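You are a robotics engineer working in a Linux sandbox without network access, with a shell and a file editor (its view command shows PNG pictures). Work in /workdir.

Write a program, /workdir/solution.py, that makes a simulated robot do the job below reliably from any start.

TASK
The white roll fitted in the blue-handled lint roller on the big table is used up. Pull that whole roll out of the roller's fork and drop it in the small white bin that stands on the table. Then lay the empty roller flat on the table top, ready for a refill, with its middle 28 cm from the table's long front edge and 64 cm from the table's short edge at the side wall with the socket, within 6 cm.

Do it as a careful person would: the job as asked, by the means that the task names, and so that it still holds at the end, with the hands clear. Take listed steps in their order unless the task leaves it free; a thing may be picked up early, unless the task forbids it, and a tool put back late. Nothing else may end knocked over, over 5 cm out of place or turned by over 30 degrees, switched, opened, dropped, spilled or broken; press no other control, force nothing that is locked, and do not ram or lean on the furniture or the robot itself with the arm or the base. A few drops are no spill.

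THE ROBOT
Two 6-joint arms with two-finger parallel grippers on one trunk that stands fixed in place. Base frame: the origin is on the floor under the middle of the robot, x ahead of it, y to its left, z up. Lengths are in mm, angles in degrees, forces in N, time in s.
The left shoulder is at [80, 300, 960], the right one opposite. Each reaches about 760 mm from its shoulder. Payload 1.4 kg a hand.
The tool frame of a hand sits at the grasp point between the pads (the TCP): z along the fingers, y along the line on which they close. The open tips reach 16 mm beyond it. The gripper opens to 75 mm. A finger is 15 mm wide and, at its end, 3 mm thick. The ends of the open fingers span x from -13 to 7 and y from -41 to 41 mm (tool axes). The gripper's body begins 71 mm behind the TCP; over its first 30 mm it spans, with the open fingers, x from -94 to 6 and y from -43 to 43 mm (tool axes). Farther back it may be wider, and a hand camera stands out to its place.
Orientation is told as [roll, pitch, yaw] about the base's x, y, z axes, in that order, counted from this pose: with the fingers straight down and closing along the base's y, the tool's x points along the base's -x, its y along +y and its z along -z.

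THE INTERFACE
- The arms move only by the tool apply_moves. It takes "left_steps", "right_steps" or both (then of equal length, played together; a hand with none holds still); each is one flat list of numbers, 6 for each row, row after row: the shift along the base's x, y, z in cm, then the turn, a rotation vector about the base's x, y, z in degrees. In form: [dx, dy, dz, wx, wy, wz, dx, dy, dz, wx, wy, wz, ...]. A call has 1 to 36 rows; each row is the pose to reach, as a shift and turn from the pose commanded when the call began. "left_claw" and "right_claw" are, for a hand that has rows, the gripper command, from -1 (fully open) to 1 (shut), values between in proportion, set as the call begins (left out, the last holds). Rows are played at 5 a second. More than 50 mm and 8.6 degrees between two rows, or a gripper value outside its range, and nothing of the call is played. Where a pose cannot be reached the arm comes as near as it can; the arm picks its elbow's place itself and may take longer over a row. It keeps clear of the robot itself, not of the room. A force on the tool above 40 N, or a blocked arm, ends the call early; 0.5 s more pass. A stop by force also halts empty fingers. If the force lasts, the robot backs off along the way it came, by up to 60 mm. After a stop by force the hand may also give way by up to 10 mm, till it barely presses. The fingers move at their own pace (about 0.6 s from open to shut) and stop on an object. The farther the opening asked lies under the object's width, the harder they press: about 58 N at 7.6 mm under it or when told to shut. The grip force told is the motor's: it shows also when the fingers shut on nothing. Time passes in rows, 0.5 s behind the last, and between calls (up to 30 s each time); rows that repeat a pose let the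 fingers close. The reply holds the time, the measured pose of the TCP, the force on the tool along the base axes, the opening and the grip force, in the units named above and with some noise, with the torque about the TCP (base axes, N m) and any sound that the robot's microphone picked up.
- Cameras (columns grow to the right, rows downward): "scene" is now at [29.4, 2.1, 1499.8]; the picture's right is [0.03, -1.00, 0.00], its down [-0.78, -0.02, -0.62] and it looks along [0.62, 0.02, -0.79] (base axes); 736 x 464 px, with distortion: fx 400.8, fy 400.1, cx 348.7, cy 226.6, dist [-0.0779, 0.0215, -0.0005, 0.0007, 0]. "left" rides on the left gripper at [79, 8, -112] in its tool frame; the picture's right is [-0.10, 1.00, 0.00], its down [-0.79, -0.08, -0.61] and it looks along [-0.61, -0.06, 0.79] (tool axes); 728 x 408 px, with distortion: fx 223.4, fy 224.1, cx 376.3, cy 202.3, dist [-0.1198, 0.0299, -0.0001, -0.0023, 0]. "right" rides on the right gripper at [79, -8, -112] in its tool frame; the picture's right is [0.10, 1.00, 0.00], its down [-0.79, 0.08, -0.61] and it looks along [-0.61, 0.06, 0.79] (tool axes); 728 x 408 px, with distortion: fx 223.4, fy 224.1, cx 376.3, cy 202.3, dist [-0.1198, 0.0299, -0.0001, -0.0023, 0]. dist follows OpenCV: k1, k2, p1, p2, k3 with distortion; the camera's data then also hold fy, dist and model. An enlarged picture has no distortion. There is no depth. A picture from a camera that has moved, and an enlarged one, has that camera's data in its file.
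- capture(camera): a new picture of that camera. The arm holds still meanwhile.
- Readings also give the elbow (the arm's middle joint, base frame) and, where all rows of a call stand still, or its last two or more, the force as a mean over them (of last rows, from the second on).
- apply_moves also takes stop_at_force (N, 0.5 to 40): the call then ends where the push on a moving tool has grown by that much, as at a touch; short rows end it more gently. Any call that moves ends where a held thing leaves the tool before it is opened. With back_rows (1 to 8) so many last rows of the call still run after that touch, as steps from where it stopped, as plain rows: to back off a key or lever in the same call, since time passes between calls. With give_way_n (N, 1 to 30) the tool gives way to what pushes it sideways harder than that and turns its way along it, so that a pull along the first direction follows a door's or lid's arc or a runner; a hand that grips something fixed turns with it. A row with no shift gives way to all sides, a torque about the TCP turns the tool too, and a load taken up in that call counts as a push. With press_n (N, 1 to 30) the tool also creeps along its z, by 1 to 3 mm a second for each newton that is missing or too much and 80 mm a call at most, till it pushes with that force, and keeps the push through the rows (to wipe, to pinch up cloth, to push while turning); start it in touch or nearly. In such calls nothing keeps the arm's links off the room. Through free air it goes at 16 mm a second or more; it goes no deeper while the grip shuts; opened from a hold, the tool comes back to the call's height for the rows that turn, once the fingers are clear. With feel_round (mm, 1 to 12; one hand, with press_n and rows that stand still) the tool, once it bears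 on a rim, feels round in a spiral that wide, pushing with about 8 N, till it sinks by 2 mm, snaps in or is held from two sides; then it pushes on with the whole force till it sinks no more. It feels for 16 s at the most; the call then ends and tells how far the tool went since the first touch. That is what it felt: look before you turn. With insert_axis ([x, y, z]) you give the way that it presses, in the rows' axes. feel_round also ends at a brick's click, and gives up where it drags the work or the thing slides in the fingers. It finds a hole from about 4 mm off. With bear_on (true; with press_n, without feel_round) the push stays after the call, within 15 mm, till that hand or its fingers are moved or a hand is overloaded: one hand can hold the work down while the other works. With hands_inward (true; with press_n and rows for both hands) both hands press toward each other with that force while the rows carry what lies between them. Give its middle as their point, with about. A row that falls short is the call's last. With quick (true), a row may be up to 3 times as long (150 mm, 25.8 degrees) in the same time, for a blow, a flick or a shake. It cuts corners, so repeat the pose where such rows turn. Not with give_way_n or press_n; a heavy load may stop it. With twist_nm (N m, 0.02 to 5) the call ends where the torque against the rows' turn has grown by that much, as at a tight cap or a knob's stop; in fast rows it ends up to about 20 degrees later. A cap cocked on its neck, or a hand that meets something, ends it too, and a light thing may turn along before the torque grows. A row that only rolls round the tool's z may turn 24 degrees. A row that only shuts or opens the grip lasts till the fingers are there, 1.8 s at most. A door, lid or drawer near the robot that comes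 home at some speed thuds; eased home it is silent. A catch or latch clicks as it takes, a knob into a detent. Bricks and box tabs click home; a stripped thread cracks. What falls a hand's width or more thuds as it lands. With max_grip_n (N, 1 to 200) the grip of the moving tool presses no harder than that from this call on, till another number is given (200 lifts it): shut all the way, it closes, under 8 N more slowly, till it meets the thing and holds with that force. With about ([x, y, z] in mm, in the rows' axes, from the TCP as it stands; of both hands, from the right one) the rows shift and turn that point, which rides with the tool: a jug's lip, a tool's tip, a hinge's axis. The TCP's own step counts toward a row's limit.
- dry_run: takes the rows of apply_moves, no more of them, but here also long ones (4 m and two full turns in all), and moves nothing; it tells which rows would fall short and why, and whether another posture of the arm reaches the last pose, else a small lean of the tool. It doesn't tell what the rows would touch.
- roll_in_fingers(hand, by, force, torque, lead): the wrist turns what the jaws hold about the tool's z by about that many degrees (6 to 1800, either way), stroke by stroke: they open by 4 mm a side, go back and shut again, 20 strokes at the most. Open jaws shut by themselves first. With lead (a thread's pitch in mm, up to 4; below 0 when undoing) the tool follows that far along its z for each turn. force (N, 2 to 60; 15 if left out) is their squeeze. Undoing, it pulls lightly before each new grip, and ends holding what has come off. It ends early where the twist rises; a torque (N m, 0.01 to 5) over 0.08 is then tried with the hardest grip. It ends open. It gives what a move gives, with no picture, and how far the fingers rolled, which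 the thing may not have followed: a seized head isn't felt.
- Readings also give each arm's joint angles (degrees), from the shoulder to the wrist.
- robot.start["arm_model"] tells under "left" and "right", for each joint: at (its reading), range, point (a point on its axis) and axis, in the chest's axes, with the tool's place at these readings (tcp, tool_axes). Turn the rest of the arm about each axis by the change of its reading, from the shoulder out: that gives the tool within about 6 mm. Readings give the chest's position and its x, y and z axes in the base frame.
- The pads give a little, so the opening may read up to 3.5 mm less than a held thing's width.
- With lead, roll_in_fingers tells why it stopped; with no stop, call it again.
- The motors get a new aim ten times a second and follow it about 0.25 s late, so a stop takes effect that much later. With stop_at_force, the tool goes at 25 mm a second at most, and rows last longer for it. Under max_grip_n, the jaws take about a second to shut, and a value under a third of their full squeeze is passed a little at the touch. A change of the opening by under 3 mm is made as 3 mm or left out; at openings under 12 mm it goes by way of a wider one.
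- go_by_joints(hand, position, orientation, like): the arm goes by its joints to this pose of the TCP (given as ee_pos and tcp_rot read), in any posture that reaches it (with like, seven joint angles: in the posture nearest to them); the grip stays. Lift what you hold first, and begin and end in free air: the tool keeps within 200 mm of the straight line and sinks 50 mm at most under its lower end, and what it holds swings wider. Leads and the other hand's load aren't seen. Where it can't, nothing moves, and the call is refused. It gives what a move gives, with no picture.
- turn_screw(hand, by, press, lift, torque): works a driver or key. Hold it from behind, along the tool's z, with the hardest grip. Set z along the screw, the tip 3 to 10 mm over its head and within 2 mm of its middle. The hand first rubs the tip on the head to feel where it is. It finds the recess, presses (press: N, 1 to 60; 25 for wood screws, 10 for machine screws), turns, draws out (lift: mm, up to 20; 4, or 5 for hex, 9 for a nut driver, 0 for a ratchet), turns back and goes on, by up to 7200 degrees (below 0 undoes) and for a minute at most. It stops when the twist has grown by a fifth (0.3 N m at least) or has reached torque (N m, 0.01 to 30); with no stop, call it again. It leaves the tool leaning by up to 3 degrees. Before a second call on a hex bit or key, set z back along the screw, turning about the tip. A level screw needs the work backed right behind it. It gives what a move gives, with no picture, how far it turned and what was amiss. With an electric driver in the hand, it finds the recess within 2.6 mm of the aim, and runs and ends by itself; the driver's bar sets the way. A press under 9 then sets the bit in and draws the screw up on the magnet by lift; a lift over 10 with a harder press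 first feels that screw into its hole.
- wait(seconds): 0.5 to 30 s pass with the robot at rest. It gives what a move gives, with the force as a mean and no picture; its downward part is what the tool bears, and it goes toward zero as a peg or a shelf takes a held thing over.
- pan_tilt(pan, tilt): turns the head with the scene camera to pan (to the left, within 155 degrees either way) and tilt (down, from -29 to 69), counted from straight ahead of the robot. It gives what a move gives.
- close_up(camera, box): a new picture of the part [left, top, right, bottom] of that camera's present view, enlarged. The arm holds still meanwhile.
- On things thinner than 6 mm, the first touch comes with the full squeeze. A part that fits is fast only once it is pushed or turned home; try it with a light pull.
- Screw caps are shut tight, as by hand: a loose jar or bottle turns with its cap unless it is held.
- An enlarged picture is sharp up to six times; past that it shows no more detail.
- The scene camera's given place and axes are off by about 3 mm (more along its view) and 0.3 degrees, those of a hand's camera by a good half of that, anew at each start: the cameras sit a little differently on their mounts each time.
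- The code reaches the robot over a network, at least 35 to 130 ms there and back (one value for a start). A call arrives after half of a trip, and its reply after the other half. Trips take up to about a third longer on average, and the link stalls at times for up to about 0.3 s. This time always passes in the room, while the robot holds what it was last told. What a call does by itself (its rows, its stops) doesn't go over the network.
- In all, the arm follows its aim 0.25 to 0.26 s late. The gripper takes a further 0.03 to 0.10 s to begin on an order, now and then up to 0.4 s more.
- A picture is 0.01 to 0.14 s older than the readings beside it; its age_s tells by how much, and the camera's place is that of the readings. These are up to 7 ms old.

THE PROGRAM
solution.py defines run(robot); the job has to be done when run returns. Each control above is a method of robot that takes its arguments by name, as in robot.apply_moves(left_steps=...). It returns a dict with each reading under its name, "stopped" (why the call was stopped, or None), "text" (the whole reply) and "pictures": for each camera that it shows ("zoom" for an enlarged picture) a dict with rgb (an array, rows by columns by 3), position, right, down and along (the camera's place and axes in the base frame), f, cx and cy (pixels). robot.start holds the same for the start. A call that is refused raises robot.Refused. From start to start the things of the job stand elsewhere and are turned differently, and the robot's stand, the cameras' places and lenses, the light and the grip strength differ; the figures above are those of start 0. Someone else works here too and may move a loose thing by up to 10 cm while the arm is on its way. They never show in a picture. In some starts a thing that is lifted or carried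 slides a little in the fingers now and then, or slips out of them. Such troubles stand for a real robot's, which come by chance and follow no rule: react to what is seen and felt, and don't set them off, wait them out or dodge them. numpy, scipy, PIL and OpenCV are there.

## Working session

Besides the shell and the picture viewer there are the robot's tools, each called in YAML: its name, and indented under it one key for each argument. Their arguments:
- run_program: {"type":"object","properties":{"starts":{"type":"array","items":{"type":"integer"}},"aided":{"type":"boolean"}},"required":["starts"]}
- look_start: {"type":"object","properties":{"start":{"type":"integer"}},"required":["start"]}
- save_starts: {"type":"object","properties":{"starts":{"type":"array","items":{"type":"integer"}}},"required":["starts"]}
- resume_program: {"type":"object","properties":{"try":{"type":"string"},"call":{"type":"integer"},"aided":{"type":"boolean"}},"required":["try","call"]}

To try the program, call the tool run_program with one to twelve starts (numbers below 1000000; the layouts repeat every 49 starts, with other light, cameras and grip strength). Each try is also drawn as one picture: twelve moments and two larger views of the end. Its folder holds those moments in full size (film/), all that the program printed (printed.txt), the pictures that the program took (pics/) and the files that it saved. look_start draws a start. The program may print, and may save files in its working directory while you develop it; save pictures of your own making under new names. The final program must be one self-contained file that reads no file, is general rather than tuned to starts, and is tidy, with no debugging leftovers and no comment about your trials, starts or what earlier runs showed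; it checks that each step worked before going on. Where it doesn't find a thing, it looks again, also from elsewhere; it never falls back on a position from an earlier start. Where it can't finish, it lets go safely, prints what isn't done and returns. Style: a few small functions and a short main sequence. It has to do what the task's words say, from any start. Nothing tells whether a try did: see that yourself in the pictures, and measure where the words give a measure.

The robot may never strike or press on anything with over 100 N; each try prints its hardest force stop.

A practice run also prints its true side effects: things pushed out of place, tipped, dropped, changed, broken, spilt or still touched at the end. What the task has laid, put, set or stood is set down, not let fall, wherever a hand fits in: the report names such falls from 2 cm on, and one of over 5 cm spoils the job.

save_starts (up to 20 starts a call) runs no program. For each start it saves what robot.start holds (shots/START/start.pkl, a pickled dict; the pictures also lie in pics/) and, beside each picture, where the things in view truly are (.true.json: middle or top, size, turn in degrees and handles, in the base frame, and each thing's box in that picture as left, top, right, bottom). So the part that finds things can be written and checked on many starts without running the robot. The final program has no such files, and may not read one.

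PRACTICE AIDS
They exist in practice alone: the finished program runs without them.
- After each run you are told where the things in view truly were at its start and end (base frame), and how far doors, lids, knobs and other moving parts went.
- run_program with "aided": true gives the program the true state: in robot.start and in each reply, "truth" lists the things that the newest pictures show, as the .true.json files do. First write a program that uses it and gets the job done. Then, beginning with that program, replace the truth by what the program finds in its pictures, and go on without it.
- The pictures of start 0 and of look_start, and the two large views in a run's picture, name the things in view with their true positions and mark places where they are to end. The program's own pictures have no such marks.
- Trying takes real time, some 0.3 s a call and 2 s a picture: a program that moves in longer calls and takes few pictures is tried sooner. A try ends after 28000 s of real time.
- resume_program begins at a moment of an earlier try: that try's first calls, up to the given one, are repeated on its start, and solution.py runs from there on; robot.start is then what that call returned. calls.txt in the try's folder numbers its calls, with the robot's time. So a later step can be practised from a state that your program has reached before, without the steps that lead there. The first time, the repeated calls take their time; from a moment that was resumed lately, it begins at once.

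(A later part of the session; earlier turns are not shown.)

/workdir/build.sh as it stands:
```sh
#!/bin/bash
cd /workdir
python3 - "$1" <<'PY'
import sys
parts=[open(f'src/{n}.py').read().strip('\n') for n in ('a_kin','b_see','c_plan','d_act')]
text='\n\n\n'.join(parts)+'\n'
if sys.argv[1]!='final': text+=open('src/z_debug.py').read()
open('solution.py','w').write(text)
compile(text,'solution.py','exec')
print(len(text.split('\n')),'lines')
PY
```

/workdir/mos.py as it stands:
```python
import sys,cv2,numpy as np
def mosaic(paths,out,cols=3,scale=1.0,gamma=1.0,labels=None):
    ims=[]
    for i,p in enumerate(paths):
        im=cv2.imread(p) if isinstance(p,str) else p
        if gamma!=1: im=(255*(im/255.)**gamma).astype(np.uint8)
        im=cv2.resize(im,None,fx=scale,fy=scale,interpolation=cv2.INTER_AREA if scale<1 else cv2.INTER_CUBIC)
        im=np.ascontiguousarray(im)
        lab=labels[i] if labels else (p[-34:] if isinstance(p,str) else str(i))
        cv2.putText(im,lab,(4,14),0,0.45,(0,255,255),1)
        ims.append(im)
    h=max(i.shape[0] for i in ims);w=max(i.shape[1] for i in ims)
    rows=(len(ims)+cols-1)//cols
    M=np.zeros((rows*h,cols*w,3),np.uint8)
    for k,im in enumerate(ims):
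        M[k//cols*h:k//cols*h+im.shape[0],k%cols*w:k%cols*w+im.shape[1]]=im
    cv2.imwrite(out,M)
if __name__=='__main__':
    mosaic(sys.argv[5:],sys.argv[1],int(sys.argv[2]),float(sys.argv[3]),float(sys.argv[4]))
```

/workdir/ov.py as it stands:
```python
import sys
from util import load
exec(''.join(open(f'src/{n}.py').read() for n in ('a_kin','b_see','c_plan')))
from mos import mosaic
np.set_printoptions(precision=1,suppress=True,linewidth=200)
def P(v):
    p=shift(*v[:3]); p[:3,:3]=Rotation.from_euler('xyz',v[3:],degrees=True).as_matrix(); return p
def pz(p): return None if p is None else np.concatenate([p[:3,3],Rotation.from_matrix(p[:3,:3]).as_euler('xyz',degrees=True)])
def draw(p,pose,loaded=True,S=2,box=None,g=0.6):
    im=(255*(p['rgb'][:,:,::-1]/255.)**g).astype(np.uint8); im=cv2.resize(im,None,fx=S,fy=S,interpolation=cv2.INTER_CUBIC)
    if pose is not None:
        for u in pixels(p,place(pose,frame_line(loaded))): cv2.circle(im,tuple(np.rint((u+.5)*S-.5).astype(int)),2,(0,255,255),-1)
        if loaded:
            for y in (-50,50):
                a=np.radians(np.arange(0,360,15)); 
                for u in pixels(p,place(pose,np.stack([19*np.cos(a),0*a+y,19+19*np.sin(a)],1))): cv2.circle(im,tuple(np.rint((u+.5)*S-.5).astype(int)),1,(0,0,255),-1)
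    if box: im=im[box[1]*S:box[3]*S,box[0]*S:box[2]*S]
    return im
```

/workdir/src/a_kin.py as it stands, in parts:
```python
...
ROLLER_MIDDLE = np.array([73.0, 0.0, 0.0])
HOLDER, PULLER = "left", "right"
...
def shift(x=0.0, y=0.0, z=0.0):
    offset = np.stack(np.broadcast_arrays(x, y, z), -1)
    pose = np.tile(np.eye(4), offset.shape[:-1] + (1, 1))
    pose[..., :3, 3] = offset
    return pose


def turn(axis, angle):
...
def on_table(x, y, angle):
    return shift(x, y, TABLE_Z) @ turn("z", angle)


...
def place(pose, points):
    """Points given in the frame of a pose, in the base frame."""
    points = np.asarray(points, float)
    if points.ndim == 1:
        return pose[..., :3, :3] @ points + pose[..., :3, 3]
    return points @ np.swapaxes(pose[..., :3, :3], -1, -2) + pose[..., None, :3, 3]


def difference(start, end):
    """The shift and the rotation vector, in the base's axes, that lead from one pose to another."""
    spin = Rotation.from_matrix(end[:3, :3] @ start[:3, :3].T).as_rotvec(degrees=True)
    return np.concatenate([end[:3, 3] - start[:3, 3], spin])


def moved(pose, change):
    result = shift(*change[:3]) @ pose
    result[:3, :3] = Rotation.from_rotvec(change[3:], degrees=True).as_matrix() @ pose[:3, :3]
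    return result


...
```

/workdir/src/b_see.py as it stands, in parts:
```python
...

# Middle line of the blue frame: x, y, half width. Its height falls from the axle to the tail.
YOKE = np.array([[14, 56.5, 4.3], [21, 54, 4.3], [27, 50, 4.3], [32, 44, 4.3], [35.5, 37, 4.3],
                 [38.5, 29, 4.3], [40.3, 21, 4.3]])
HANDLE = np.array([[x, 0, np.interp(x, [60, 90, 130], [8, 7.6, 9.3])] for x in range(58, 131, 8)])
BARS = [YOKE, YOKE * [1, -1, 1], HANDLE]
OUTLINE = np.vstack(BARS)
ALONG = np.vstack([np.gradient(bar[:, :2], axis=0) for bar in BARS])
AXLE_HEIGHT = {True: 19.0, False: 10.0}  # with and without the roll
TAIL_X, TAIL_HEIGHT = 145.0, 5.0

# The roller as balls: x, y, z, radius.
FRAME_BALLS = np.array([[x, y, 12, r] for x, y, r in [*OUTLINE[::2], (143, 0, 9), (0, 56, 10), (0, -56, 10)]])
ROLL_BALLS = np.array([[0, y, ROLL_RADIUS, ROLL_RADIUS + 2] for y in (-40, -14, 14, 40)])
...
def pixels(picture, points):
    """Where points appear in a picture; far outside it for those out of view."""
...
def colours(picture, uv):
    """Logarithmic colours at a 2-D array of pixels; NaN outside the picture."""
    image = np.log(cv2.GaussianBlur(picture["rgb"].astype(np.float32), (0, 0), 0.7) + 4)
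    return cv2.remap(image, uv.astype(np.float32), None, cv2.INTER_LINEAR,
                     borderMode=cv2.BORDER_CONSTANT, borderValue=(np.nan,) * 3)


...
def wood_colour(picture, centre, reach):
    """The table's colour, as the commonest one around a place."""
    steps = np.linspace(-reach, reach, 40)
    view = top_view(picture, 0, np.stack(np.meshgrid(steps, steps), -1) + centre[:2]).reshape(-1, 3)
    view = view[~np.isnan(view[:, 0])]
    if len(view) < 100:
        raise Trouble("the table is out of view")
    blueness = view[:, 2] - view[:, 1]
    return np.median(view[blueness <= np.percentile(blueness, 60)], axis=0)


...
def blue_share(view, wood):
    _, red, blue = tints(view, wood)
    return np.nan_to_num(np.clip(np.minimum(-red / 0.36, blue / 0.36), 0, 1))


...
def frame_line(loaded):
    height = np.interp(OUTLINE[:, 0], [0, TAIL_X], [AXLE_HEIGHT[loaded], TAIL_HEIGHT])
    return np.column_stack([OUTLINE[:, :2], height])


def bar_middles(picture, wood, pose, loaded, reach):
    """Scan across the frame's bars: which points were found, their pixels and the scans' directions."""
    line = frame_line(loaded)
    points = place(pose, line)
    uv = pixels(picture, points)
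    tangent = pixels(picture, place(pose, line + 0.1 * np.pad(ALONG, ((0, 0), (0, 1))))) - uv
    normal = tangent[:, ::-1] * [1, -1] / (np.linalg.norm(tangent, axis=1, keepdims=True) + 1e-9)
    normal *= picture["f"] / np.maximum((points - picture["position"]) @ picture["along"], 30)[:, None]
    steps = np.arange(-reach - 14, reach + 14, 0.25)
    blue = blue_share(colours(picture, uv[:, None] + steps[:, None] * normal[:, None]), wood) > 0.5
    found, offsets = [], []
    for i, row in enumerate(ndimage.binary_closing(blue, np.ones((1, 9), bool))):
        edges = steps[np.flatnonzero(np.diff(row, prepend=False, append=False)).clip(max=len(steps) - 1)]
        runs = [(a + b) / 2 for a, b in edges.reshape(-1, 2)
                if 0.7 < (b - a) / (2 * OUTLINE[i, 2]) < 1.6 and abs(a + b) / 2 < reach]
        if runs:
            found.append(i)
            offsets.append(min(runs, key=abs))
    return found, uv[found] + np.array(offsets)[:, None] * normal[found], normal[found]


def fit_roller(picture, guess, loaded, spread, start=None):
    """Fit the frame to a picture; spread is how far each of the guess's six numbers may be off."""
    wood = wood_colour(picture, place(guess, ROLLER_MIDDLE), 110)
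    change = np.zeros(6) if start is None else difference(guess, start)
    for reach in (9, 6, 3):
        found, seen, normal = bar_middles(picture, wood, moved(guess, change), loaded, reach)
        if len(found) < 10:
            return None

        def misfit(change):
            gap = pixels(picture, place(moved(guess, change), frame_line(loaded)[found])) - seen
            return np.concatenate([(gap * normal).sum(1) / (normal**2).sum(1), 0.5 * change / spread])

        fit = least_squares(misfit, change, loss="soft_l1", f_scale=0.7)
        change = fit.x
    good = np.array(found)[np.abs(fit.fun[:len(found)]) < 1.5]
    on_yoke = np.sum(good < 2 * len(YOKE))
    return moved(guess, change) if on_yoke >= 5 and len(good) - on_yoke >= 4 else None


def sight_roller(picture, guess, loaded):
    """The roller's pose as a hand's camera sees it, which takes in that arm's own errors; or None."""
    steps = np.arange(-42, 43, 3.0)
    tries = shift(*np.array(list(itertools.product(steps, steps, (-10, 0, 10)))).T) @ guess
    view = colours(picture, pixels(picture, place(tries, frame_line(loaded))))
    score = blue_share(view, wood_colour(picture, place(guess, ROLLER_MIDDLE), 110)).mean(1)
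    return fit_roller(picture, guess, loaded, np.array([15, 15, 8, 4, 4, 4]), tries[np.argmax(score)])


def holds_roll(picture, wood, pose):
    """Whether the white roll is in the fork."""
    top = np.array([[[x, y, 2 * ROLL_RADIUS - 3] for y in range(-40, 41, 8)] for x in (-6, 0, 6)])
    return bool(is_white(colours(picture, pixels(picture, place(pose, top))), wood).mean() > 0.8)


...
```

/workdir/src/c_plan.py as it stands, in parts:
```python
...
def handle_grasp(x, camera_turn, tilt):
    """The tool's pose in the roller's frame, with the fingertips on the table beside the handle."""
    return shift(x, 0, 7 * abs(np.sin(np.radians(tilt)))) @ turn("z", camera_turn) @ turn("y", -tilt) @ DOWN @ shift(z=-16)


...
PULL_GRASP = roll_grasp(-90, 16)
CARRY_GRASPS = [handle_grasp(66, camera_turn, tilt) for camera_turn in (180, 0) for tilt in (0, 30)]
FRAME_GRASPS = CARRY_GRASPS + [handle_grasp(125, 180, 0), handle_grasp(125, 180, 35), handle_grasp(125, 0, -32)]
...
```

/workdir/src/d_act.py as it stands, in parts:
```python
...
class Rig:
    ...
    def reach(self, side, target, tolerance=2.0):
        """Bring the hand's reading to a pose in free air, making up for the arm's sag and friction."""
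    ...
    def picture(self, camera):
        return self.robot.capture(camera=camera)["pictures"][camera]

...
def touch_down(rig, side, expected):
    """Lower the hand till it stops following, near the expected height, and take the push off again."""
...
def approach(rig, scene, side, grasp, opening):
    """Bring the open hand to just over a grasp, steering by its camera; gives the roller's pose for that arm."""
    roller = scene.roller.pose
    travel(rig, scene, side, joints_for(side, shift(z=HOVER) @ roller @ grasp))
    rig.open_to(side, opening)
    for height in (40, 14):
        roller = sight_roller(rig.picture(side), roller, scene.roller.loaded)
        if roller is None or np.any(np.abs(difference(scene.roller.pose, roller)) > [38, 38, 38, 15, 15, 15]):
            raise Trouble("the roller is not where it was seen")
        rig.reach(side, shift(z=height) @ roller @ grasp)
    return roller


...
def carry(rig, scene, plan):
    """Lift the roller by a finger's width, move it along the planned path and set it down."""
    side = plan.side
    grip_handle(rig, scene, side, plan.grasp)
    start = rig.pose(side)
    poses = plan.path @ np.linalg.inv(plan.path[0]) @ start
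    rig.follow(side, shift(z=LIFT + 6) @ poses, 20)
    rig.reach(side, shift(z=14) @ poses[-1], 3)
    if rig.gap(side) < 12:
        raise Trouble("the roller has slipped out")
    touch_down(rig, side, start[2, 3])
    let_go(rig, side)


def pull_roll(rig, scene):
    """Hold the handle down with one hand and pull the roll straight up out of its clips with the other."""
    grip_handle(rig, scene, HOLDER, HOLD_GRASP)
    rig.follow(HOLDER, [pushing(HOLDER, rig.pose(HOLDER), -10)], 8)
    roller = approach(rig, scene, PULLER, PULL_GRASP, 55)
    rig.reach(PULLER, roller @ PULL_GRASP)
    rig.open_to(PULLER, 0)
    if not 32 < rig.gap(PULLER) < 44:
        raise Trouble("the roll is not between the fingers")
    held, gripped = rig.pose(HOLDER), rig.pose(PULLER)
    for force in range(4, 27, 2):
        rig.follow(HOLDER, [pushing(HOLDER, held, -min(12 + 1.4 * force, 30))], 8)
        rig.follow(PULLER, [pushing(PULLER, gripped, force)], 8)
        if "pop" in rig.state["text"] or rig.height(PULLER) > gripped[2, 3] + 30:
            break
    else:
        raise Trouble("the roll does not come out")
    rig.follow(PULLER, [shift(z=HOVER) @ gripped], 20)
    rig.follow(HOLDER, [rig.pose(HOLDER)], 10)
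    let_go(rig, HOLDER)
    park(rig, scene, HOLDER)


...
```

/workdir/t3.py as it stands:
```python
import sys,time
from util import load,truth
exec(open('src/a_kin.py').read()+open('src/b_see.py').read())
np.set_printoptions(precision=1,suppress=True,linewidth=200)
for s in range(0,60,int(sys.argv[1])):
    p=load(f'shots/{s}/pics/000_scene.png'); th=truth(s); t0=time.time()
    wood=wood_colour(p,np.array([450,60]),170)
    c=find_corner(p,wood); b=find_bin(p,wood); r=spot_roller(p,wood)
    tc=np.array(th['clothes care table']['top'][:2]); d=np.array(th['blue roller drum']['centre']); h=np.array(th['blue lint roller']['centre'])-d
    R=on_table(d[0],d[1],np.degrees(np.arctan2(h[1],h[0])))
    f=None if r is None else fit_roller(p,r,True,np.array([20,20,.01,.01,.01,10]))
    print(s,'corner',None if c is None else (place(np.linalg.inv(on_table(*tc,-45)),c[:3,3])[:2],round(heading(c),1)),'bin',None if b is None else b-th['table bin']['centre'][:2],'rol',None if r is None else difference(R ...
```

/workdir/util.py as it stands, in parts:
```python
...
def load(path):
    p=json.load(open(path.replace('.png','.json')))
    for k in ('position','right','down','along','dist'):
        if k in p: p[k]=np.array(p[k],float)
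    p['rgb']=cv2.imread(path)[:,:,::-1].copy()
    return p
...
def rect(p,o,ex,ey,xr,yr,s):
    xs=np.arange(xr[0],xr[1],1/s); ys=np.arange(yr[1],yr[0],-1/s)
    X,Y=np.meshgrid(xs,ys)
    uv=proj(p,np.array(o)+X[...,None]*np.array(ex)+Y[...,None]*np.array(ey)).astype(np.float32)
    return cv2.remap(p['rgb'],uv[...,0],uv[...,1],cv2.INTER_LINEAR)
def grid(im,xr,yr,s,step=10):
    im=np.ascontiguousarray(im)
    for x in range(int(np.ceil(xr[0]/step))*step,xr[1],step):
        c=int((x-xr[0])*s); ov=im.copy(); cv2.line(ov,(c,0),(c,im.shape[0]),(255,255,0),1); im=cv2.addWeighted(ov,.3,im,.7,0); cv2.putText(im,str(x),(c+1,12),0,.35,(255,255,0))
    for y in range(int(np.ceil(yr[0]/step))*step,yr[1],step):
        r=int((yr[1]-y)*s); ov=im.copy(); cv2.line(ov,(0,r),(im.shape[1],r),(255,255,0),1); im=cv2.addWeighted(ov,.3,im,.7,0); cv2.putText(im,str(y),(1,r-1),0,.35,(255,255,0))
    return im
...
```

View /workdir/v/a.png

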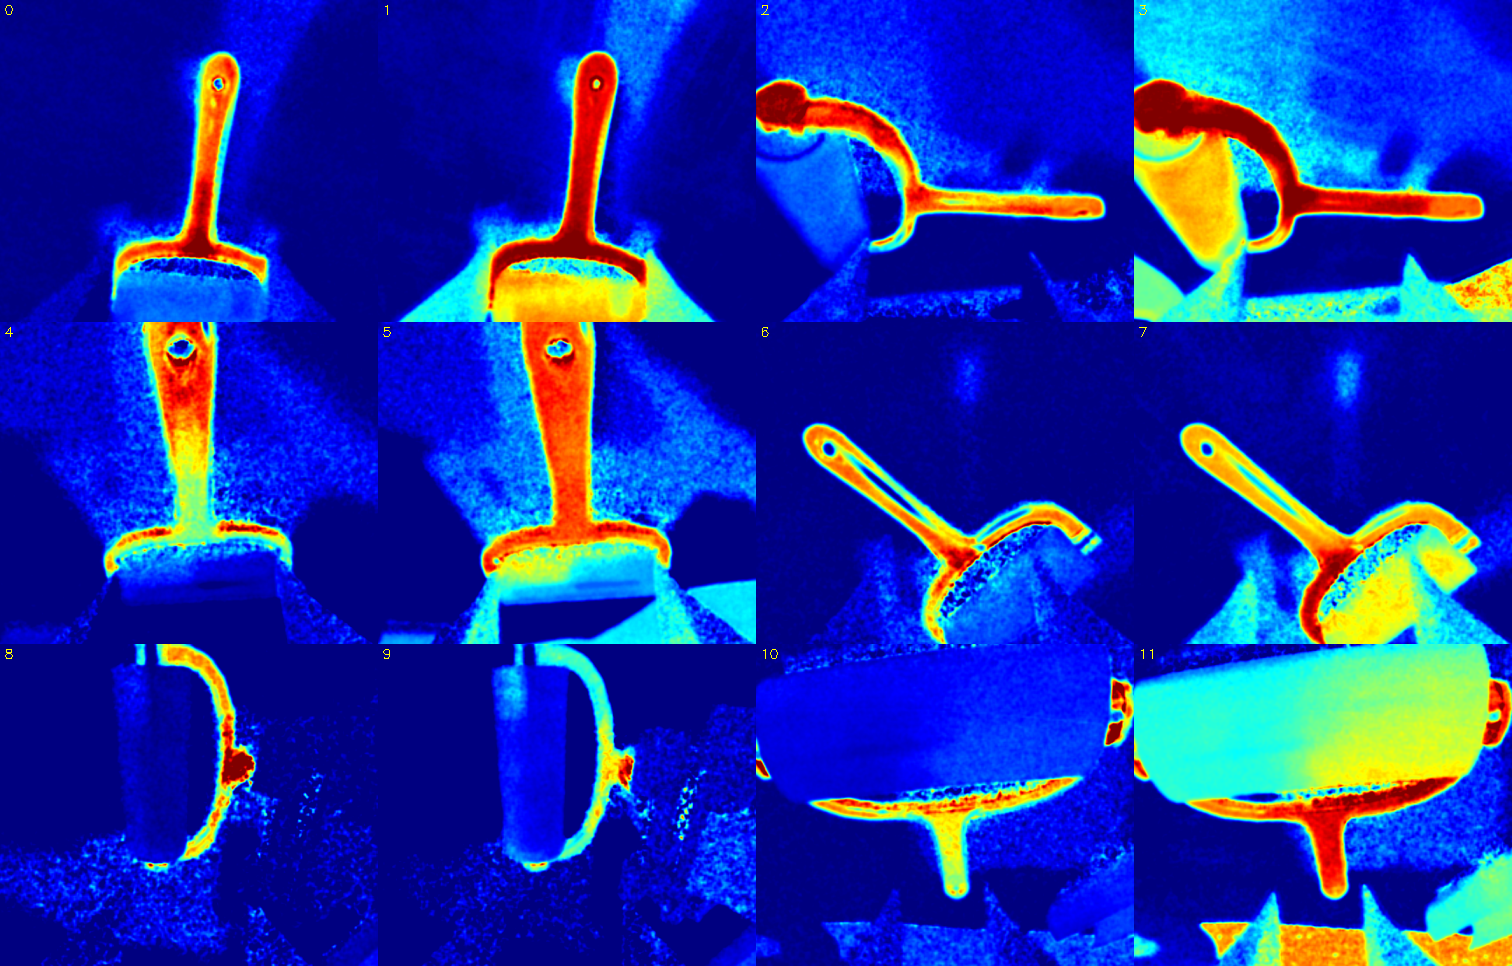

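```bash
cd /workdir && python3 - <<'EOF'
exec(open('ov.py').read())
import glob,pickle
d='runs/014_start16/'; R=pickle.load(open(d+'R.pkl','rb'))
p=load(d+'pics/082_right.png')
ob=bar_middles
def bar_middles(*a):
    r=ob(*a); print(a[-1],pz(a[2]),r[0]); return r
print(sight_roller(p,R,True))
EOF
```

```text
9 [ 372.   114.   750.     0.     0.  -122.2] [0, 8, 14, 15, 16, 17, 18, 19, 20, 21, 22, 23]
6 [ 374.8  122.   753.6    0.2   -1.1 -122.8] [1, 2, 9, 15, 16, 17, 18, 19, 20, 21, 22, 23]
3 [ 374.4  123.3  741.6   -4.2    1.1 -123.2] [0, 1, 8, 9, 14, 15, 16, 17, 18, 19, 20, 21, 22, 23]
None
```

```bash
cd /workdir && python3 - <<'EOF'
import re
s=open('src/b_see.py').read()
s=s.replace('''    blueness = view[:, 2] - view[:, 1]
    return np.median(view[blueness <= np.percentile(blueness, 60)], axis=0)''','''    view = view[view[:, 1] > np.percentile(view[:, 1], 30)]
    blueness = view[:, 2] - view[:, 1]
    return np.median(view[blueness <= np.percentile(blueness, 50)], axis=0)''')
s=s.replace("np.clip(np.minimum(-red / 0.36, blue / 0.36), 0, 1))","np.clip(np.minimum(-red, blue) / 0.36, 0, 1.3))")
s=s.replace('''    blue = blue_share(colours(picture, uv[:, None] + steps[:, None] * normal[:, None]), wood) > 0.5
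''','''    blue = blue_share(colours(picture, uv[:, None] + steps[:, None] * normal[:, None]), wood)
    blue = ndimage.gaussian_filter1d(blue, 2)
    blue = blue > np.maximum(0.45, 0.58 * blue.max(1, keepdims=True))
''')
s=s.replace("np.ones((1, 9), bool)","np.ones((1, 15), bool)")
open('src/b_see.py','w').write(s)
EOF
cat > t5.py <<'EOF'
exec(open('ov.py').read())
import glob,pickle
d='runs/014_start16/'; R=pickle.load(open(d+'R.pkl','rb'))
L=[(f,R) for f in sorted(glob.glob(d+'pics/*_left.png')+glob.glob(d+'pics/*_right.png')) if '/000_' not in f]
d='runs/012_start0/pics/'
L+=[(d+n+'.png',on_table(*v)) for n,v in (('012_left',(497,206,-30)),('016_left',(497,206,-30)),('061_left',(418,82,69)),('064_left',(418,82,69)),('083_right',(414,83,69)))]
rng=np.random.default_rng(0)
for f,R in L:
    p=load(f); out=[]
    for i in range(8):
        g=shift(*rng.normal(0,8,2))@R@turn('z',rng.normal(0,1))
        s=sight_roller(p,g,True)
        if s is not None:
            T=np.linalg.inv(R)@s; out.append(np.r_[place(T,[60,0,10])-[60,0,10],pz(T)[3:]])
    print(f[-13:],len(out),np.mean(out,0) if out else '',np.std(out,0) if out else '')
EOF
python3 t5.py
```

```text
/012_left.png 8 [16.1  4.7 -2.4  3.2  2.2 -2.4] [0.2 0.1 0.4 0.6 0.5 0.1]
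/014_left.png 8 [11.1  5.1 -2.6  1.4 -2.4 -1.9] [0.3 0.2 0.9 0.5 0.2 0. ]
/017_left.png 8 [ 7.1  2.   2.5 -0.6 -0.8 -2.2] [0.2 0.4 0.7 0.4 0.7 0.2]
/019_left.png 8 [ 7.3 -0.5  4.8  0.1 -3.2 -2.7] [0.2 0.2 0.6 0.2 0.2 0.1]
/022_left.png 8 [ 7.3 -0.6 -0.2  2.1 -5.2 -2.2] [1.7 0.2 3.2 1.1 1.9 0.4]
/027_left.png 0  
/031_left.png 8 [18.4 17.  -5.4  6.4  1.1  0.4] [3.1 2.9 2.9 1.4 0.5 0.7]
/035_left.png 8 [ 7.3  9.8 -1.3  4.4 -3.4 -6.5] [0.2 6.2 3.4 0.6 1.4 0.9]
/039_left.png 8 [ 5.8  2.8 -2.9  1.5 -2.  -4.1] [1.7 2.  1.6 0.5 0.4 0.4]
/043_left.png 8 [ 7.4 -6.4 -6.1  0.6  2.6 -1.8] [1.2 0.1 1.1 0.2 1.3 0.2]
/050_left.png 8 [18.2  0.6 -2.   0.2  0.9 -2.6] [0.  0.  0.3 0.1 0.2 0. ]
/054_left.png 8 [13.2 -0.  -5.9 -0.3  0.8 -1.4] [0.  0.  0.2 0.1 0.1 0. ]
/059_left.png 8 [ 7.5  0.5 -3.3  0.5  0.5 -0.9] [0.  0.  0.2 0.2 0.1 0. ]
/063_left.png 8 [ 6.7  0.  -2.2  1.4 -0.6 -1.4] [0.3 0.1 1.8 1.5 0.2 0.2]
074_right.png 8 [ 0.2 -7.3 -3.2 -2.   4.  -2.3] [0.  0.2 0.3 0.1 0.1 0. ]
078_right.png 8 [-3.1  1.2 -1.5  0.9  0.8 -2. ] [0.1 0.3 0.5 0.2 0.2 0. ]
082_right.png 8 [-9.7 -7.  -9.1 -1.4 -2.5 -0.7] [1.  0.1 1.7 0.9 0.4 0.3]
086_right.png 8 [  4.2 -14.9  -5.3  -2.2  -0.5  -1. ] [0.2 1.4 0.9 0.3 0.1 0.1]
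091_right.png 8 [-7.5  6.2 -2.5  3.1  0.3 -4. ] [0.1 0.4 0.3 0.1 0.1 0.1]
096_right.png 8 [-18.7  -6.   -5.9  -1.5   3.1  -2.2] [4.3 0.3 2.  0.4 0.8 0.3]
101_right.png 8 [ 1.1 -6.   4.6 -1.6 -0.8 -0.9] [0.  0.  0.4 0.3 0.3 0. ]
106_right.png 8 [ 2.6 -1.9 -1.9 -1.3 -0.8 -1.7] [0.  0.  0.2 0.2 0.1 0. ]
/012_left.png 8 [ 2.3 -4.6 -3.  -3.2  1.4  2. ] [0.3 0.1 0.5 0.1 0.3 0.1]
/016_left.png 8 [-2.1 -3.8  0.7 -2.5  0.5  2.3] [1.4 0.1 1.4 0.1 0.2 0. ]
/061_left.png 8 [-3.8 10.5 -0.8  4.5 -3.7  1. ] [0.1 0.  0.1 0.  0.2 0. ]
/064_left.png 8 [ 0.1  9.  -2.8  4.4 -0.9  1.9] [0.2 0.  0.1 0.  0.2 0.1]
083_right.png 0  
```

```bash
cd /workdir && python3 - <<'EOF'
exec(open('ov.py').read())
from util import rect,grid
import glob,pickle
d='runs/014_start16/'; R=pickle.load(open(d+'R.pkl','rb'))
ims=[]
for n in ('059_left','017_left','078_right','106_right','101_right','074_right'):
    p=load(d+'pics/'+n+'.png'); s=sight_roller(p,R,True)
    F=s@shift(z=19)@turn('y',5.5)
    im=rect(p,F[:3,3],F[:3,0],F[:3,1],(-25,165),(-70,70),3)[:,:,::-1]
    ims.append(grid((255*(im/255.)**.7).astype(np.uint8),(-25,165),(-70,70),3,10))
mosaic(ims,'v/a.png',3,1)
EOF
```

```text
(no output)
```

View /workdir/v/a.png

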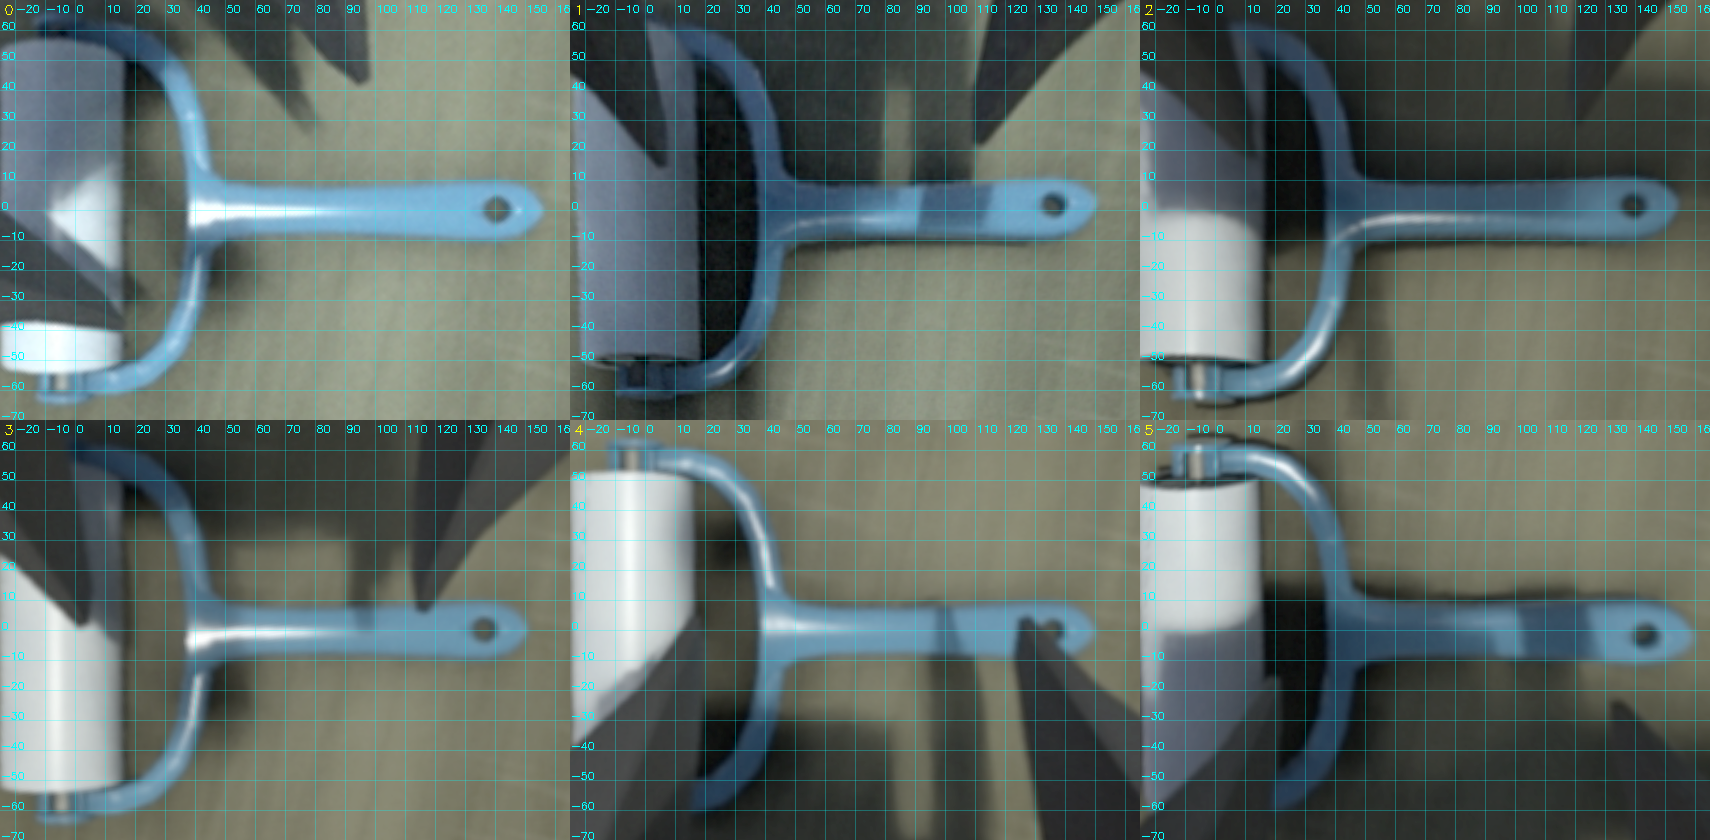

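```bash
cd /workdir && grep -h -A0 "fitted roll" shots/*/pics/*.true.json | head -1 | python3 -c "
import sys,json
for t in json.loads(sys.stdin.read())['things']:
    if 'roller' in t['name'] and 'sheet' not in t['name']: print(t)
"
python3 - <<'EOF'
exec(open('ov.py').read())
import glob,pickle
np.set_printoptions(precision=2)
d='runs/014_start16/'; R=pickle.load(open(d+'R.pkl','rb'))
L=[(f,R) for f in sorted(glob.glob(d+'pics/*_left.png')+glob.glob(d+'pics/*_right.png')) if '/000_' not in f and '027' not in f]
d='runs/012_start0/pics/'
L+=[(d+n+'.png',on_table(*v)) for n,v in (('012_left',(497,206,-30)),('061_left',(418,82,69)),('064_left',(418,82,69)))]
views=[]
for f,R in L:
    p=load(f); s=sight_roller(p,R,True); views.append([p,s@shift(x=-4.7),wood_colour(p,place(s,ROLLER_MIDDLE),110),R])
Y0=np.vstack([[7,57.3,4.3],YOKE]); Y0[:,0]=(Y0[:,0]+4.7)*.987; Y0[:,1]*=.987
H0=np.array([[x,0,np.interp(x,[62,92,132],[8,7.6,9.3])] for x in range(64,129,8)])
T=np.gradient(Y0[:,:2],axis=0); Nn=T[:,::-1]*[1,-1]/np.linalg.norm(T,axis=1,keepdims=True)
def model(m):
    Y=Y0.copy(); Y[:,:2]+=Nn*m[:8,None]
    O=np.vstack([Y,Y*[1,-1,1],H0,[[148.5+m[8],0,4.7]]])
    z=np.interp(O[:,0],[0,45,100,148],np.array([19,14.7,9.5,5])+m[9:13])
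    return O,np.column_stack([O[:,:2],z])
ALONG=np.vstack([T,T*[1,-1],np.tile([8.,0],(len(H0),1)),[[0,8.]]])
m=np.zeros(13)
def roll_edges(p,pose):
    out=[]
    eye=place(np.linalg.inv(pose),p['position']); v=np.array([eye[0],eye[2]-19]); D=np.linalg.norm(v); a0=np.arctan2(v[1],v[0]); da=np.arccos(19/D)
    st=np.arange(-4,4.01,.1)
    for sg in (1,-1):
        a=a0+sg*da; n=np.array([np.cos(a),0,np.sin(a)])
        for y in range(-40,41,10):
            P3=place(pose,np.array([0,y,19])+(19+st[:,None])*n); uv=pixels(p,P3); c=colours(p,uv[None])[0]
            if np.isnan(c).any(): continue
            l=np.exp(c[:,1]); g=-np.gradient(ndimage.gaussian_filter1d(l,4)); i=np.argmax(g)
            if 8<i<72 and l[:10].mean()>1.4*l[-10:].mean() and abs(c[:10,0].mean()-c[:10,1].mean())<.12: out.append((sg,y,uv[i],(uv[-1]-uv[0])/8))
    return out
def rollpt(p,pose,sg,y):
    eye=place(np.linalg.inv(pose),p['position']); v=np.array([eye[0],eye[2]-19]); a=np.arctan2(v[1],v[0])+sg*np.arccos(19/np.linalg.norm(v))
    return place(pose,np.stack([19*np.cos(a),y,19+19*np.sin(a)],-1))
for it in range(3):
    OUTLINE,line=model(m); frame_line=lambda l:line
    obs=[(bar_middles(p,w,s,True,3),roll_edges(p,s)) for p,s,w,R in views]
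    def res(x,split=False):
        _,ln=model(x[:13]); r=[x[:13]/3,[(x[0]+x[1])*2]]
        for k,((p,s,w,R),((f,seen,nr),re)) in enumerate(zip(views,obs)):
            q=moved(s,x[13+6*k:19+6*k]); r.append(((pixels(p,place(q,ln[f]))-seen)*nr).sum(1)/(nr**2).sum(1))
            if re:
                sg,y,uv,nn=map(np.array,zip(*re)); r.append(.6*((pixels(p,rollpt(p,q,sg,y))-uv)*nn).sum(1)/(nn**2).sum(1))
            r.append(difference(R,q)/[30,30,15,8,8,8])
        return np.concatenate(r)
    fit=least_squares(res,np.r_[m,np.zeros(6*len(views))],loss='soft_l1',f_scale=.4,max_nfev=15); m=fit.x[:13]
    for k,v in enumerate(views): v[1]=moved(v[1],fit.x[13+6*k:19+6*k])
    print(m,np.median(np.abs(fit.fun)),sum(25 in o[0][0] for o in obs),sum(len(o[1]) for o in obs))
print(model(m)[1][[*range(8),16,20,24,25]])
for (p,s,w,R),(f,_) in zip(views,L):
    T_=np.linalg.inv(R)@s; print(f[-13:],np.r_[place(T_,[60,0,10])-[60,0,10],pz(T_)[3:]].round(1))
pickle.dump([(f,v[1]) for (f,_),v in zip(L,views)],open('v/ref.pkl','wb'))
EOF
```

```text
{'name': 'blue lint roller', 'centre': [361.0, 33.0, 774.0], 'size': [124.0, 161.0, 28.0], 'yaw': 152.0, 'tilt': 0, 'foot_top_z': [760.0, 787.0], 'box': [-29, 55, 226, 185]}
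{'name': "blue roller's fitted roll", 'centre': [327.0, -32.0, 779.0], 'size': [118.0, 5.0, 5.0], 'yaw': 152.0, 'tilt': 0, 'foot_top_z': [777.0, 782.0], 'box': [2, 70, 32, 85]}
{'name': 'blue roller drum', 'centre': [327.0, -32.0, 779.0], 'moves': 'turns', 'axis': [-0.89, 0.46, 0.0], 'pivot': [327.0, -32.0, 779.0], 'now': 0.0, 'shut_open': [0.0, 360.0], 'box': [-51, 63, 120, 183]}
[-0.05  0.1  -0.1   0.11 -0.29  0.09  0.34  0.87 -0.66  0.48 -1.29 -0.35  0.48] 0.1545533362208028 5 154
[-0.11  0.15 -0.16  0.19 -0.24  0.14  0.43  0.95 -0.19  1.29 -1.   -0.45  0.4 ] 0.15772968963364073 7 159
[-0.08  0.11 -0.11  0.11 -0.26  0.11  0.36  0.88 -0.14  1.44 -1.01 -0.42  0.36] 0.14679114441935434 7 161
[[ 11.56  56.64  18.71]
 [ 18.43  55.66  17.68]
 [ 25.42  53.4   16.63]
 [ 31.21  49.27  15.76]
 [ 36.44  43.57  14.98]
 [ 39.58  36.48  14.5 ]
 [ 42.29  28.52  14.1 ]
 [ 43.56  20.53  13.91]
 [ 64.     0.    12.1 ]
 [ 96.     0.     9.42]
 [128.     0.     6.91]
 [148.36   0.     5.36]]
/012_left.png [11.1  4.5  4.   4.9 -2.7 -2.3]
/014_left.png [ 6.3  4.4  1.5 -0.7 -1.  -2.1]
/017_left.png [ 3.9 -0.2  7.6 -3.4 -1.5 -2.4]
/019_left.png [ 3.4  0.1  3.8  0.8 -1.7 -2.4]
/022_left.png [ 5.3 -0.8  3.2  1.3 -1.5 -1.9]
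/031_left.png [ 5.   4.6  6.5  1.9 -2.1 -4.1]
/035_left.png [ 4.5  1.8  4.3  1.9 -2.2 -5.5]
/039_left.png [ 5.6 -0.   0.2  0.  -0.  -2.3]
/043_left.png [ 7.  -6.5 -1.8  0.2 -1.  -1.6]
/050_left.png [14.7  0.9  0.1  0.8 -0.5 -2.6]
/054_left.png [ 9.4  0.1 -3.  -0.7 -0.4 -1.5]
/059_left.png [ 3.8  0.5 -1.1  0.7  1.9 -0.9]
/063_left.png [ 2.8  0.  -1.9  0.3  0.1 -1.3]
074_right.png [-2.7 -4.8  2.6  0.9  3.5 -2.2]
078_right.png [-6.2  0.3  1.7 -0.8  2.4 -1.5]
082_right.png [-14.5  -6.8 -10.6  -0.8   0.7  -1.2]
086_right.png [ 1.3 -4.9  1.8 -0.5  0.  -1.3]
091_right.png [-8.9 -2.3  3.6  1.2  0.5 -3.6]
096_right.png [-17.4  -5.1  -3.   -0.3   6.7  -3.4]
101_right.png [-2.6 -6.1  4.3 -0.5  2.2 -1.2]
106_right.png [-1.2 -1.7 -0.8 -1.6  1.5 -1.6]
/012_left.png [-1.6 -5.1 -1.9 -1.9  2.2  2.4]
/061_left.png [-4.1  9.9  1.9  4.3 -1.2  1.4]
/064_left.png [-1.8  8.7 -0.5  4.4 -0.5  2.1]
```

```bash
cd /workdir && python3 - <<'EOF'
s=open('src/b_see.py').read()
a=s.index('# Middle line of the blue frame'); b=s.index('# The roller as balls')
s=s[:a]+'''# Middle line of the blue frame: x, y, half width. Its height falls from the axle to the tail.
YOKE = np.array([[11.5, 56.6, 4.3], [18.4, 55.7, 4.3], [25.4, 53.4, 4.3], [31.2, 49.3, 4.3],
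                 [36.4, 43.6, 4.3], [39.6, 36.5, 4.3], [42.3, 28.5, 4.3], [43.6, 20.5, 4.3]])
HANDLE = np.array([[x, 0, np.interp(x, [62, 92, 132], [8, 7.6, 9.3])] for x in range(64, 129, 8)])
TAIL = np.array([[148.4, -1, 4.7], [148.4, 1, 4.7]])  # the bridge behind the hanging hole
BARS = [YOKE, YOKE * [1, -1, 1], HANDLE, TAIL]
OUTLINE = np.vstack(BARS)
ALONG = np.vstack([np.gradient(bar[:, :2], axis=0) for bar in BARS])
AXLE_HEIGHT = {True: 18.7, False: 9.5}  # with and without the roll
TAIL_X, TAIL_HEIGHT = 148.0, 5.0

'''+s[b:]
s=s.replace("[*OUTLINE[::2], (143, 0, 9), (0, 56, 10), (0, -56, 10)]","[*OUTLINE[1::2], (140, 0, 10), (0, 55, 9), (0, -55, 9)]")
s=s.replace('''    good = np.array(found)[np.abs(fit.fun[:len(found)]) < 1.5]
    on_yoke = np.sum(good < 2 * len(YOKE))
    return moved(guess, change) if on_yoke >= 5 and len(good) - on_yoke >= 4 else None
''','''    return moved(guess, change) if np.sum(np.abs(fit.fun[:len(found)]) < 1.2) >= 8 else None
''')
s=s.replace("if len(found) < 10:","if len(found) < 7:")
a=s.index('def sight_roller'); b=s.index('def holds_roll')
s=s[:a]+'''def sight_roller(picture, guess, loaded, doubt):
    """The roller's pose as a hand's camera sees it, which takes in that arm's own errors; or None."""
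    steps = np.linspace(-3, 3, 31) * doubt
    offsets = np.array(list(itertools.product(steps, steps, (-0.6 * doubt, 0, 0.6 * doubt))))
    tries = shift(*offsets.T) @ guess
    view = colours(picture, pixels(picture, place(tries, frame_line(loaded))))
    score = blue_share(view, wood_colour(picture, place(guess, ROLLER_MIDDLE), 110)).clip(max=0.8).mean(1)
    start = tries[np.argmax(score - 0.01 * np.linalg.norm(offsets, axis=1) / doubt)]
    return fit_roller(picture, guess, loaded, doubt * np.array([1, 1, 0.5, 0.25, 0.25, 0.25]), start)


'''+s[b:]
open('src/b_see.py','w').write(s)
s=open('src/c_plan.py').read()
s=s.replace("CARRY_GRASPS = [handle_grasp(66, camera_turn, tilt) for camera_turn in (180, 0) for tilt in (0, 30)]","CARRY_GRASPS = [handle_grasp(70, 180, 0), handle_grasp(68, 180, 30), handle_grasp(70, 0, 0), handle_grasp(78, 0, 30)]")
open('src/c_plan.py','w').write(s)
s=open('src/d_act.py').read()
s=s.replace('''    for height in (40, 14):
        roller = sight_roller(rig.picture(side), roller, scene.roller.loaded)''','''    for doubt, height in ((14, 45), (4, 16)):
        roller = sight_roller(rig.picture(side), roller, scene.roller.loaded, doubt)''')
s=s.replace('''    poses = plan.path @ np.linalg.inv(plan.path[0]) @ start
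''','''    path = shift(*(start - plan.path[0] @ plan.grasp)[:3, 3]) @ plan.path
    poses = path @ np.linalg.inv(path[0]) @ start
''')
s=s.replace('''    rig.reach(PULLER, roller @ PULL_GRASP)
''','''    touch_down(rig, PULLER, (roller @ PULL_GRASP)[2, 3] - 3)
''')
open('src/d_act.py','w').write(s)
EOF
sed -i 's/s=sight_roller(p,g,True)/s=sight_roller(p,g,True,14)/' t5.py && python3 t5.py && python3 t3.py 6
```

```text
/012_left.png 8 [11.8  4.9  0.1  3.6  1.4 -2.2] [0.2 0.  0.4 0.2 0.1 0.1]
/014_left.png 8 [ 6.7  4.4  0.4 -0.8 -2.2 -2.1] [0.1 0.1 0.3 0.2 0.2 0. ]
/017_left.png 8 [ 3.6  1.5  4.4 -1.3 -0.5 -2.2] [0.2 0.3 0.4 0.4 0.5 0.2]
/019_left.png 8 [ 3.5  0.1  4.   0.7 -1.6 -2.4] [0.  0.  0.1 0.  0.1 0. ]
/022_left.png 8 [ 1.7 -0.6 -4.1  0.5 -0.4 -1.6] [2.7 0.3 5.2 2.3 8.4 0.8]
/027_left.png 8 [ 5.3  8.1  4.1  2.9 -0.1 -1.6] [3.  0.1 2.  0.2 0.3 0.1]
/031_left.png 8 [12.9 14.8 -2.9  6.   0.4 -0.2] [1.6 2.1 1.9 0.9 0.8 1. ]
/035_left.png 8 [ 4.1  9.3 -0.2  3.2 -1.3 -5.1] [0.1 1.2 0.8 0.5 0.3 0.2]
/039_left.png 8 [ 5.4  0.4 -0.4  0.5 -0.2 -2.7] [0.2 0.7 0.4 0.2 0.5 0.4]
/043_left.png 8 [ 6.2 -6.5 -4.   0.4  3.2 -1.6] [0.7 0.1 0.5 0.2 0.8 0.1]
/050_left.png 8 [14.6  1.   0.1  0.6  0.1 -2.6] [0.  0.  0.2 0.3 0.1 0. ]
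/054_left.png 8 [ 9.4  0.1 -4.1  0.   0.8 -1.5] [0.  0.  0.1 0.3 0.1 0. ]
/059_left.png 8 [ 4.2  0.1  1.7  2.3 -1.6 -1.2] [0.  0.  0.  0.1 0.  0. ]
/063_left.png 8 [ 3.3 -0.1  0.3  0.7 -3.2 -1.4] [0.2 0.1 1.5 1.3 1.5 0.2]
074_right.png 8 [-3.2 -6.4 -1.1 -1.5  3.2 -2.1] [0.  0.1 0.3 0.2 0.1 0. ]
078_right.png 8 [-6.6  1.1  0.1  0.7  2.8 -1.5] [0.1 0.1 0.2 0.2 0.4 0.1]
082_right.png 8 [-13.4  -6.8  -8.9  -1.1  -1.   -0.9] [0.9 0.1 1.6 0.9 0.8 0.3]
086_right.png 8 [ 1.1 -8.9 -1.3 -0.8 -0.3 -1.1] [0.2 1.4 0.9 0.3 0.2 0.1]
091_right.png 8 [-9.9  1.9  0.9  2.2  0.9 -3.5] [0.2 0.7 0.4 0.2 0.2 0.1]
096_right.png 8 [-24.5  -6.   -6.3  -1.4   2.8  -2.2] [1.4 0.1 0.7 0.2 0.3 0.2]
101_right.png 8 [-2.9 -6.   5.2 -1.1  2.5 -1.2] [0.  0.  0.4 0.8 0.2 0. ]
106_right.png 8 [-1.2 -1.8 -0.7 -1.4  1.8 -1.6] [0.  0.  0.  0.1 0.  0. ]
/012_left.png 8 [-2.5 -4.8 -0.6 -2.   0.7  2.5] [0.5 0.1 0.7 0.2 0.1 0.1]
/016_left.png 8 [-4.8 -3.7  0.6 -2.8  0.1  2.2] [0.7 0.1 0.8 0.1 0.2 0.1]
/061_left.png 8 [-4.9 10.1  0.8  4.4 -0.7  1.4] [0.1 0.  0.1 0.  0.1 0. ]
/064_left.png 8 [-1.6  8.7 -0.6  4.5 -1.9  1.9] [0.1 0.  0.1 0.  0.1 0. ]
083_right.png 8 [11.1  8.1  7.1 -1.  -1.3  2.5] [0.2 0.6 1.  0.4 1.1 0.6]
0 corner (array([ 826. , -476.3]), np.float64(-44.7)) bin [15.  1.] rol [17.8  4.5 -0.4] [16.1  4.4  0.2] 1.2
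6 corner (array([ 815.8, -490.8]), np.float64(-44.9)) bin [ 3. -6.] rol [ 7.4 -7.   2.6] [ 4.4 -5.6 -0.1] 1.2
12 corner (array([ 815.7, -484.2]), np.float64(-44.3)) bin [ 3. -2.] rol [ 2.5  0.9 -2.5] [ 0.2 -1.1 -0.2] 1.1
18 corner (array([ 813.6, -487.5]), np.float64(-45.0)) bin [ 7. -2.] rol [ 7.5 -0.9  1.5] [ 5.5  0.2 -0.2] 1.2
24 corner (array([ 822. , -470.3]), np.float64(-43.5)) bin [4. 1.] rol [6.7 2.1 2.2] [ 2.2  1.3 -0.5] 1.1
30 corner (array([ 802.5, -475.3]), np.float64(-44.1)) bin [-1.  7.] rol [1.2 3.5 0.6] [-0.2  4.8  0.7] 1.1
36 corner (array([ 814.2, -479.4]), np.float64(-44.4)) bin [3. 2.] rol [7.7 2.1 3. ] [3.7 2.5 0.1] 1.2
42 corner (array([ 806.4, -486.4]), np.float64(-45.3)) bin [3. 2.] rol [ 8.2  4.1 -0.9] [ 6.   3.  -0.7] 1.2
48 corner None bin [7. 4.] rol [9.7 6.1 2.2] [6.8 5.3 0.1] 1.2
54 corner (array([ 823.7, -484. ]), np.float64(-44.5)) bin [ 6. -4.] rol [ 8.2 -2.9  2.2] [ 4.7 -1.9  0.4] 1.2
```

```bash
cd /workdir && python3 - <<'EOF'
s=open('src/b_see.py').read()
s=s.replace('''            return np.concatenate([(gap * normal).sum(1) / (normal**2).sum(1), 0.5 * change / spread])

        fit = least_squares(misfit, change, loss="soft_l1", f_scale=0.7)
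''','''            across = (gap * normal).sum(1) / (normal**2).sum(1)
            return np.concatenate([np.arcsinh(across / 0.6), change / spread])

        fit = least_squares(misfit, change)
''')
s=s.replace("np.abs(fit.fun[:len(found)]) < 1.2","np.abs(fit.fun[:len(found)]) < 1.4")
open('src/b_see.py','w').write(s)
EOF
python3 t5.py | cut -c1-90; ./build.sh dev
```

```text
/012_left.png 8 [11.9  5.   0.6  3.5  0.6 -2.1] [0.3 0.  0.5 0.2 0.1 0.1]
/014_left.png 8 [ 6.7  4.7 -0.3 -0.1 -1.3 -1.9] [0.1 0.1 0.2 0.2 0.2 0.1]
/017_left.png 8 [ 3.3  1.9  3.4 -0.6 -0.2 -2.1] [0.3 0.3 0.5 0.5 0.6 0.3]
/019_left.png 8 [ 3.6  0.2  3.7  0.8 -1.3 -2.3] [0.  0.  0.1 0.1 0.1 0. ]
/022_left.png 8 [ 4.9 -0.9  1.8  0.2 -0.8 -1.4] [0.1 0.  0.2 0.3 0.1 0.1]
/027_left.png 8 [ 5.7  8.1  3.9  2.7 -0.3 -1.6] [3.1 0.1 2.1 0.3 0.3 0. ]
/031_left.png 8 [ 9.7 10.6  0.9  3.9 -0.4 -1.9] [0.6 1.  0.8 0.6 0.4 0.6]
/035_left.png 8 [ 4.5  5.2  2.4  2.1 -0.6 -4.4] [0.1 1.4 0.9 0.4 0.1 0.1]
/039_left.png 8 [ 5.4  0.4 -0.4  0.6 -0.2 -2.6] [0.2 0.8 0.6 0.1 0.4 0.4]
/043_left.png 8 [ 6.4 -6.5 -3.7  0.6  2.2 -1.6] [0.7 0.1 0.6 0.1 0.8 0.1]
/050_left.png 8 [14.5  0.9  0.2  0.3  0.1 -2.6] [0.  0.  0.1 0.1 0.1 0. ]
/054_left.png 8 [ 9.4  0.1 -3.8 -0.   0.7 -1.5] [0.  0.  0.1 0.1 0.1 0. ]
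/059_left.png 8 [ 4.2  0.1  1.8  1.7 -1.5 -1.2] [0.  0.  0.1 0.1 0.1 0. ]
/063_left.png 8 [ 3.4 -0.1  1.   0.7 -2.4 -1.4] [0.3 0.  2.2 0.6 1.  0.1]
074_right.png 8 [-3.1 -6.2 -0.8 -1.3  2.7 -2. ] [0.  0.1 0.2 0.1 0.1 0. ]
078_right.png 8 [-6.6  1.   0.1  0.7  2.  -1.7] [0.1 0.1 0.2 0.2 0.2 0.1]
082_right.png 8 [-9.7 -6.9 -2.6 -3.1 -0.8  0. ] [2.5 0.1 4.4 1.4 0.9 0.6]
086_right.png 8 [ 1.1 -8.2 -0.8 -0.7 -0.2 -1.1] [0.2 1.9 1.2 0.5 0.3 0.2]
091_right.png 8 [-9.6  1.   1.5  1.9  1.1 -3.3] [0.2 0.5 0.4 0.2 0.1 0.1]
096_right.png 8 [-22.8  -5.8  -5.3  -1.2   2.6  -2.2] [5.1 0.3 2.7 0.2 0.5 0.2]
101_right.png 8 [-2.8 -6.   4.7 -1.   2.2 -1.2] [0.  0.  0.2 0.3 0.1 0. ]
106_right.png 8 [-1.2 -1.7 -0.8 -1.   1.8 -1.6] [0.  0.  0.  0.1 0.1 0. ]
/012_left.png 8 [-2.5 -4.7 -0.4 -2.1  0.4  2.5] [0.3 0.1 0.4 0.1 0.2 0.1]
/016_left.png 8 [-4.5 -3.7  0.3 -2.7  0.2  2.1] [0.9 0.  0.9 0.1 0.2 0.1]
/061_left.png 8 [-4.9 10.1  0.7  4.2 -0.7  1.5] [0.1 0.  0.1 0.  0.1 0. ]
/064_left.png 8 [-1.6  8.7 -0.6  4.4 -1.8  1.9] [0.2 0.  0.1 0.  0.2 0. ]
083_right.png 8 [10.8  6.8  8.1 -1.8 -2.3  1.2] [0.3 0.8 1.  0.2 0.9 0.7]
824 lines
```

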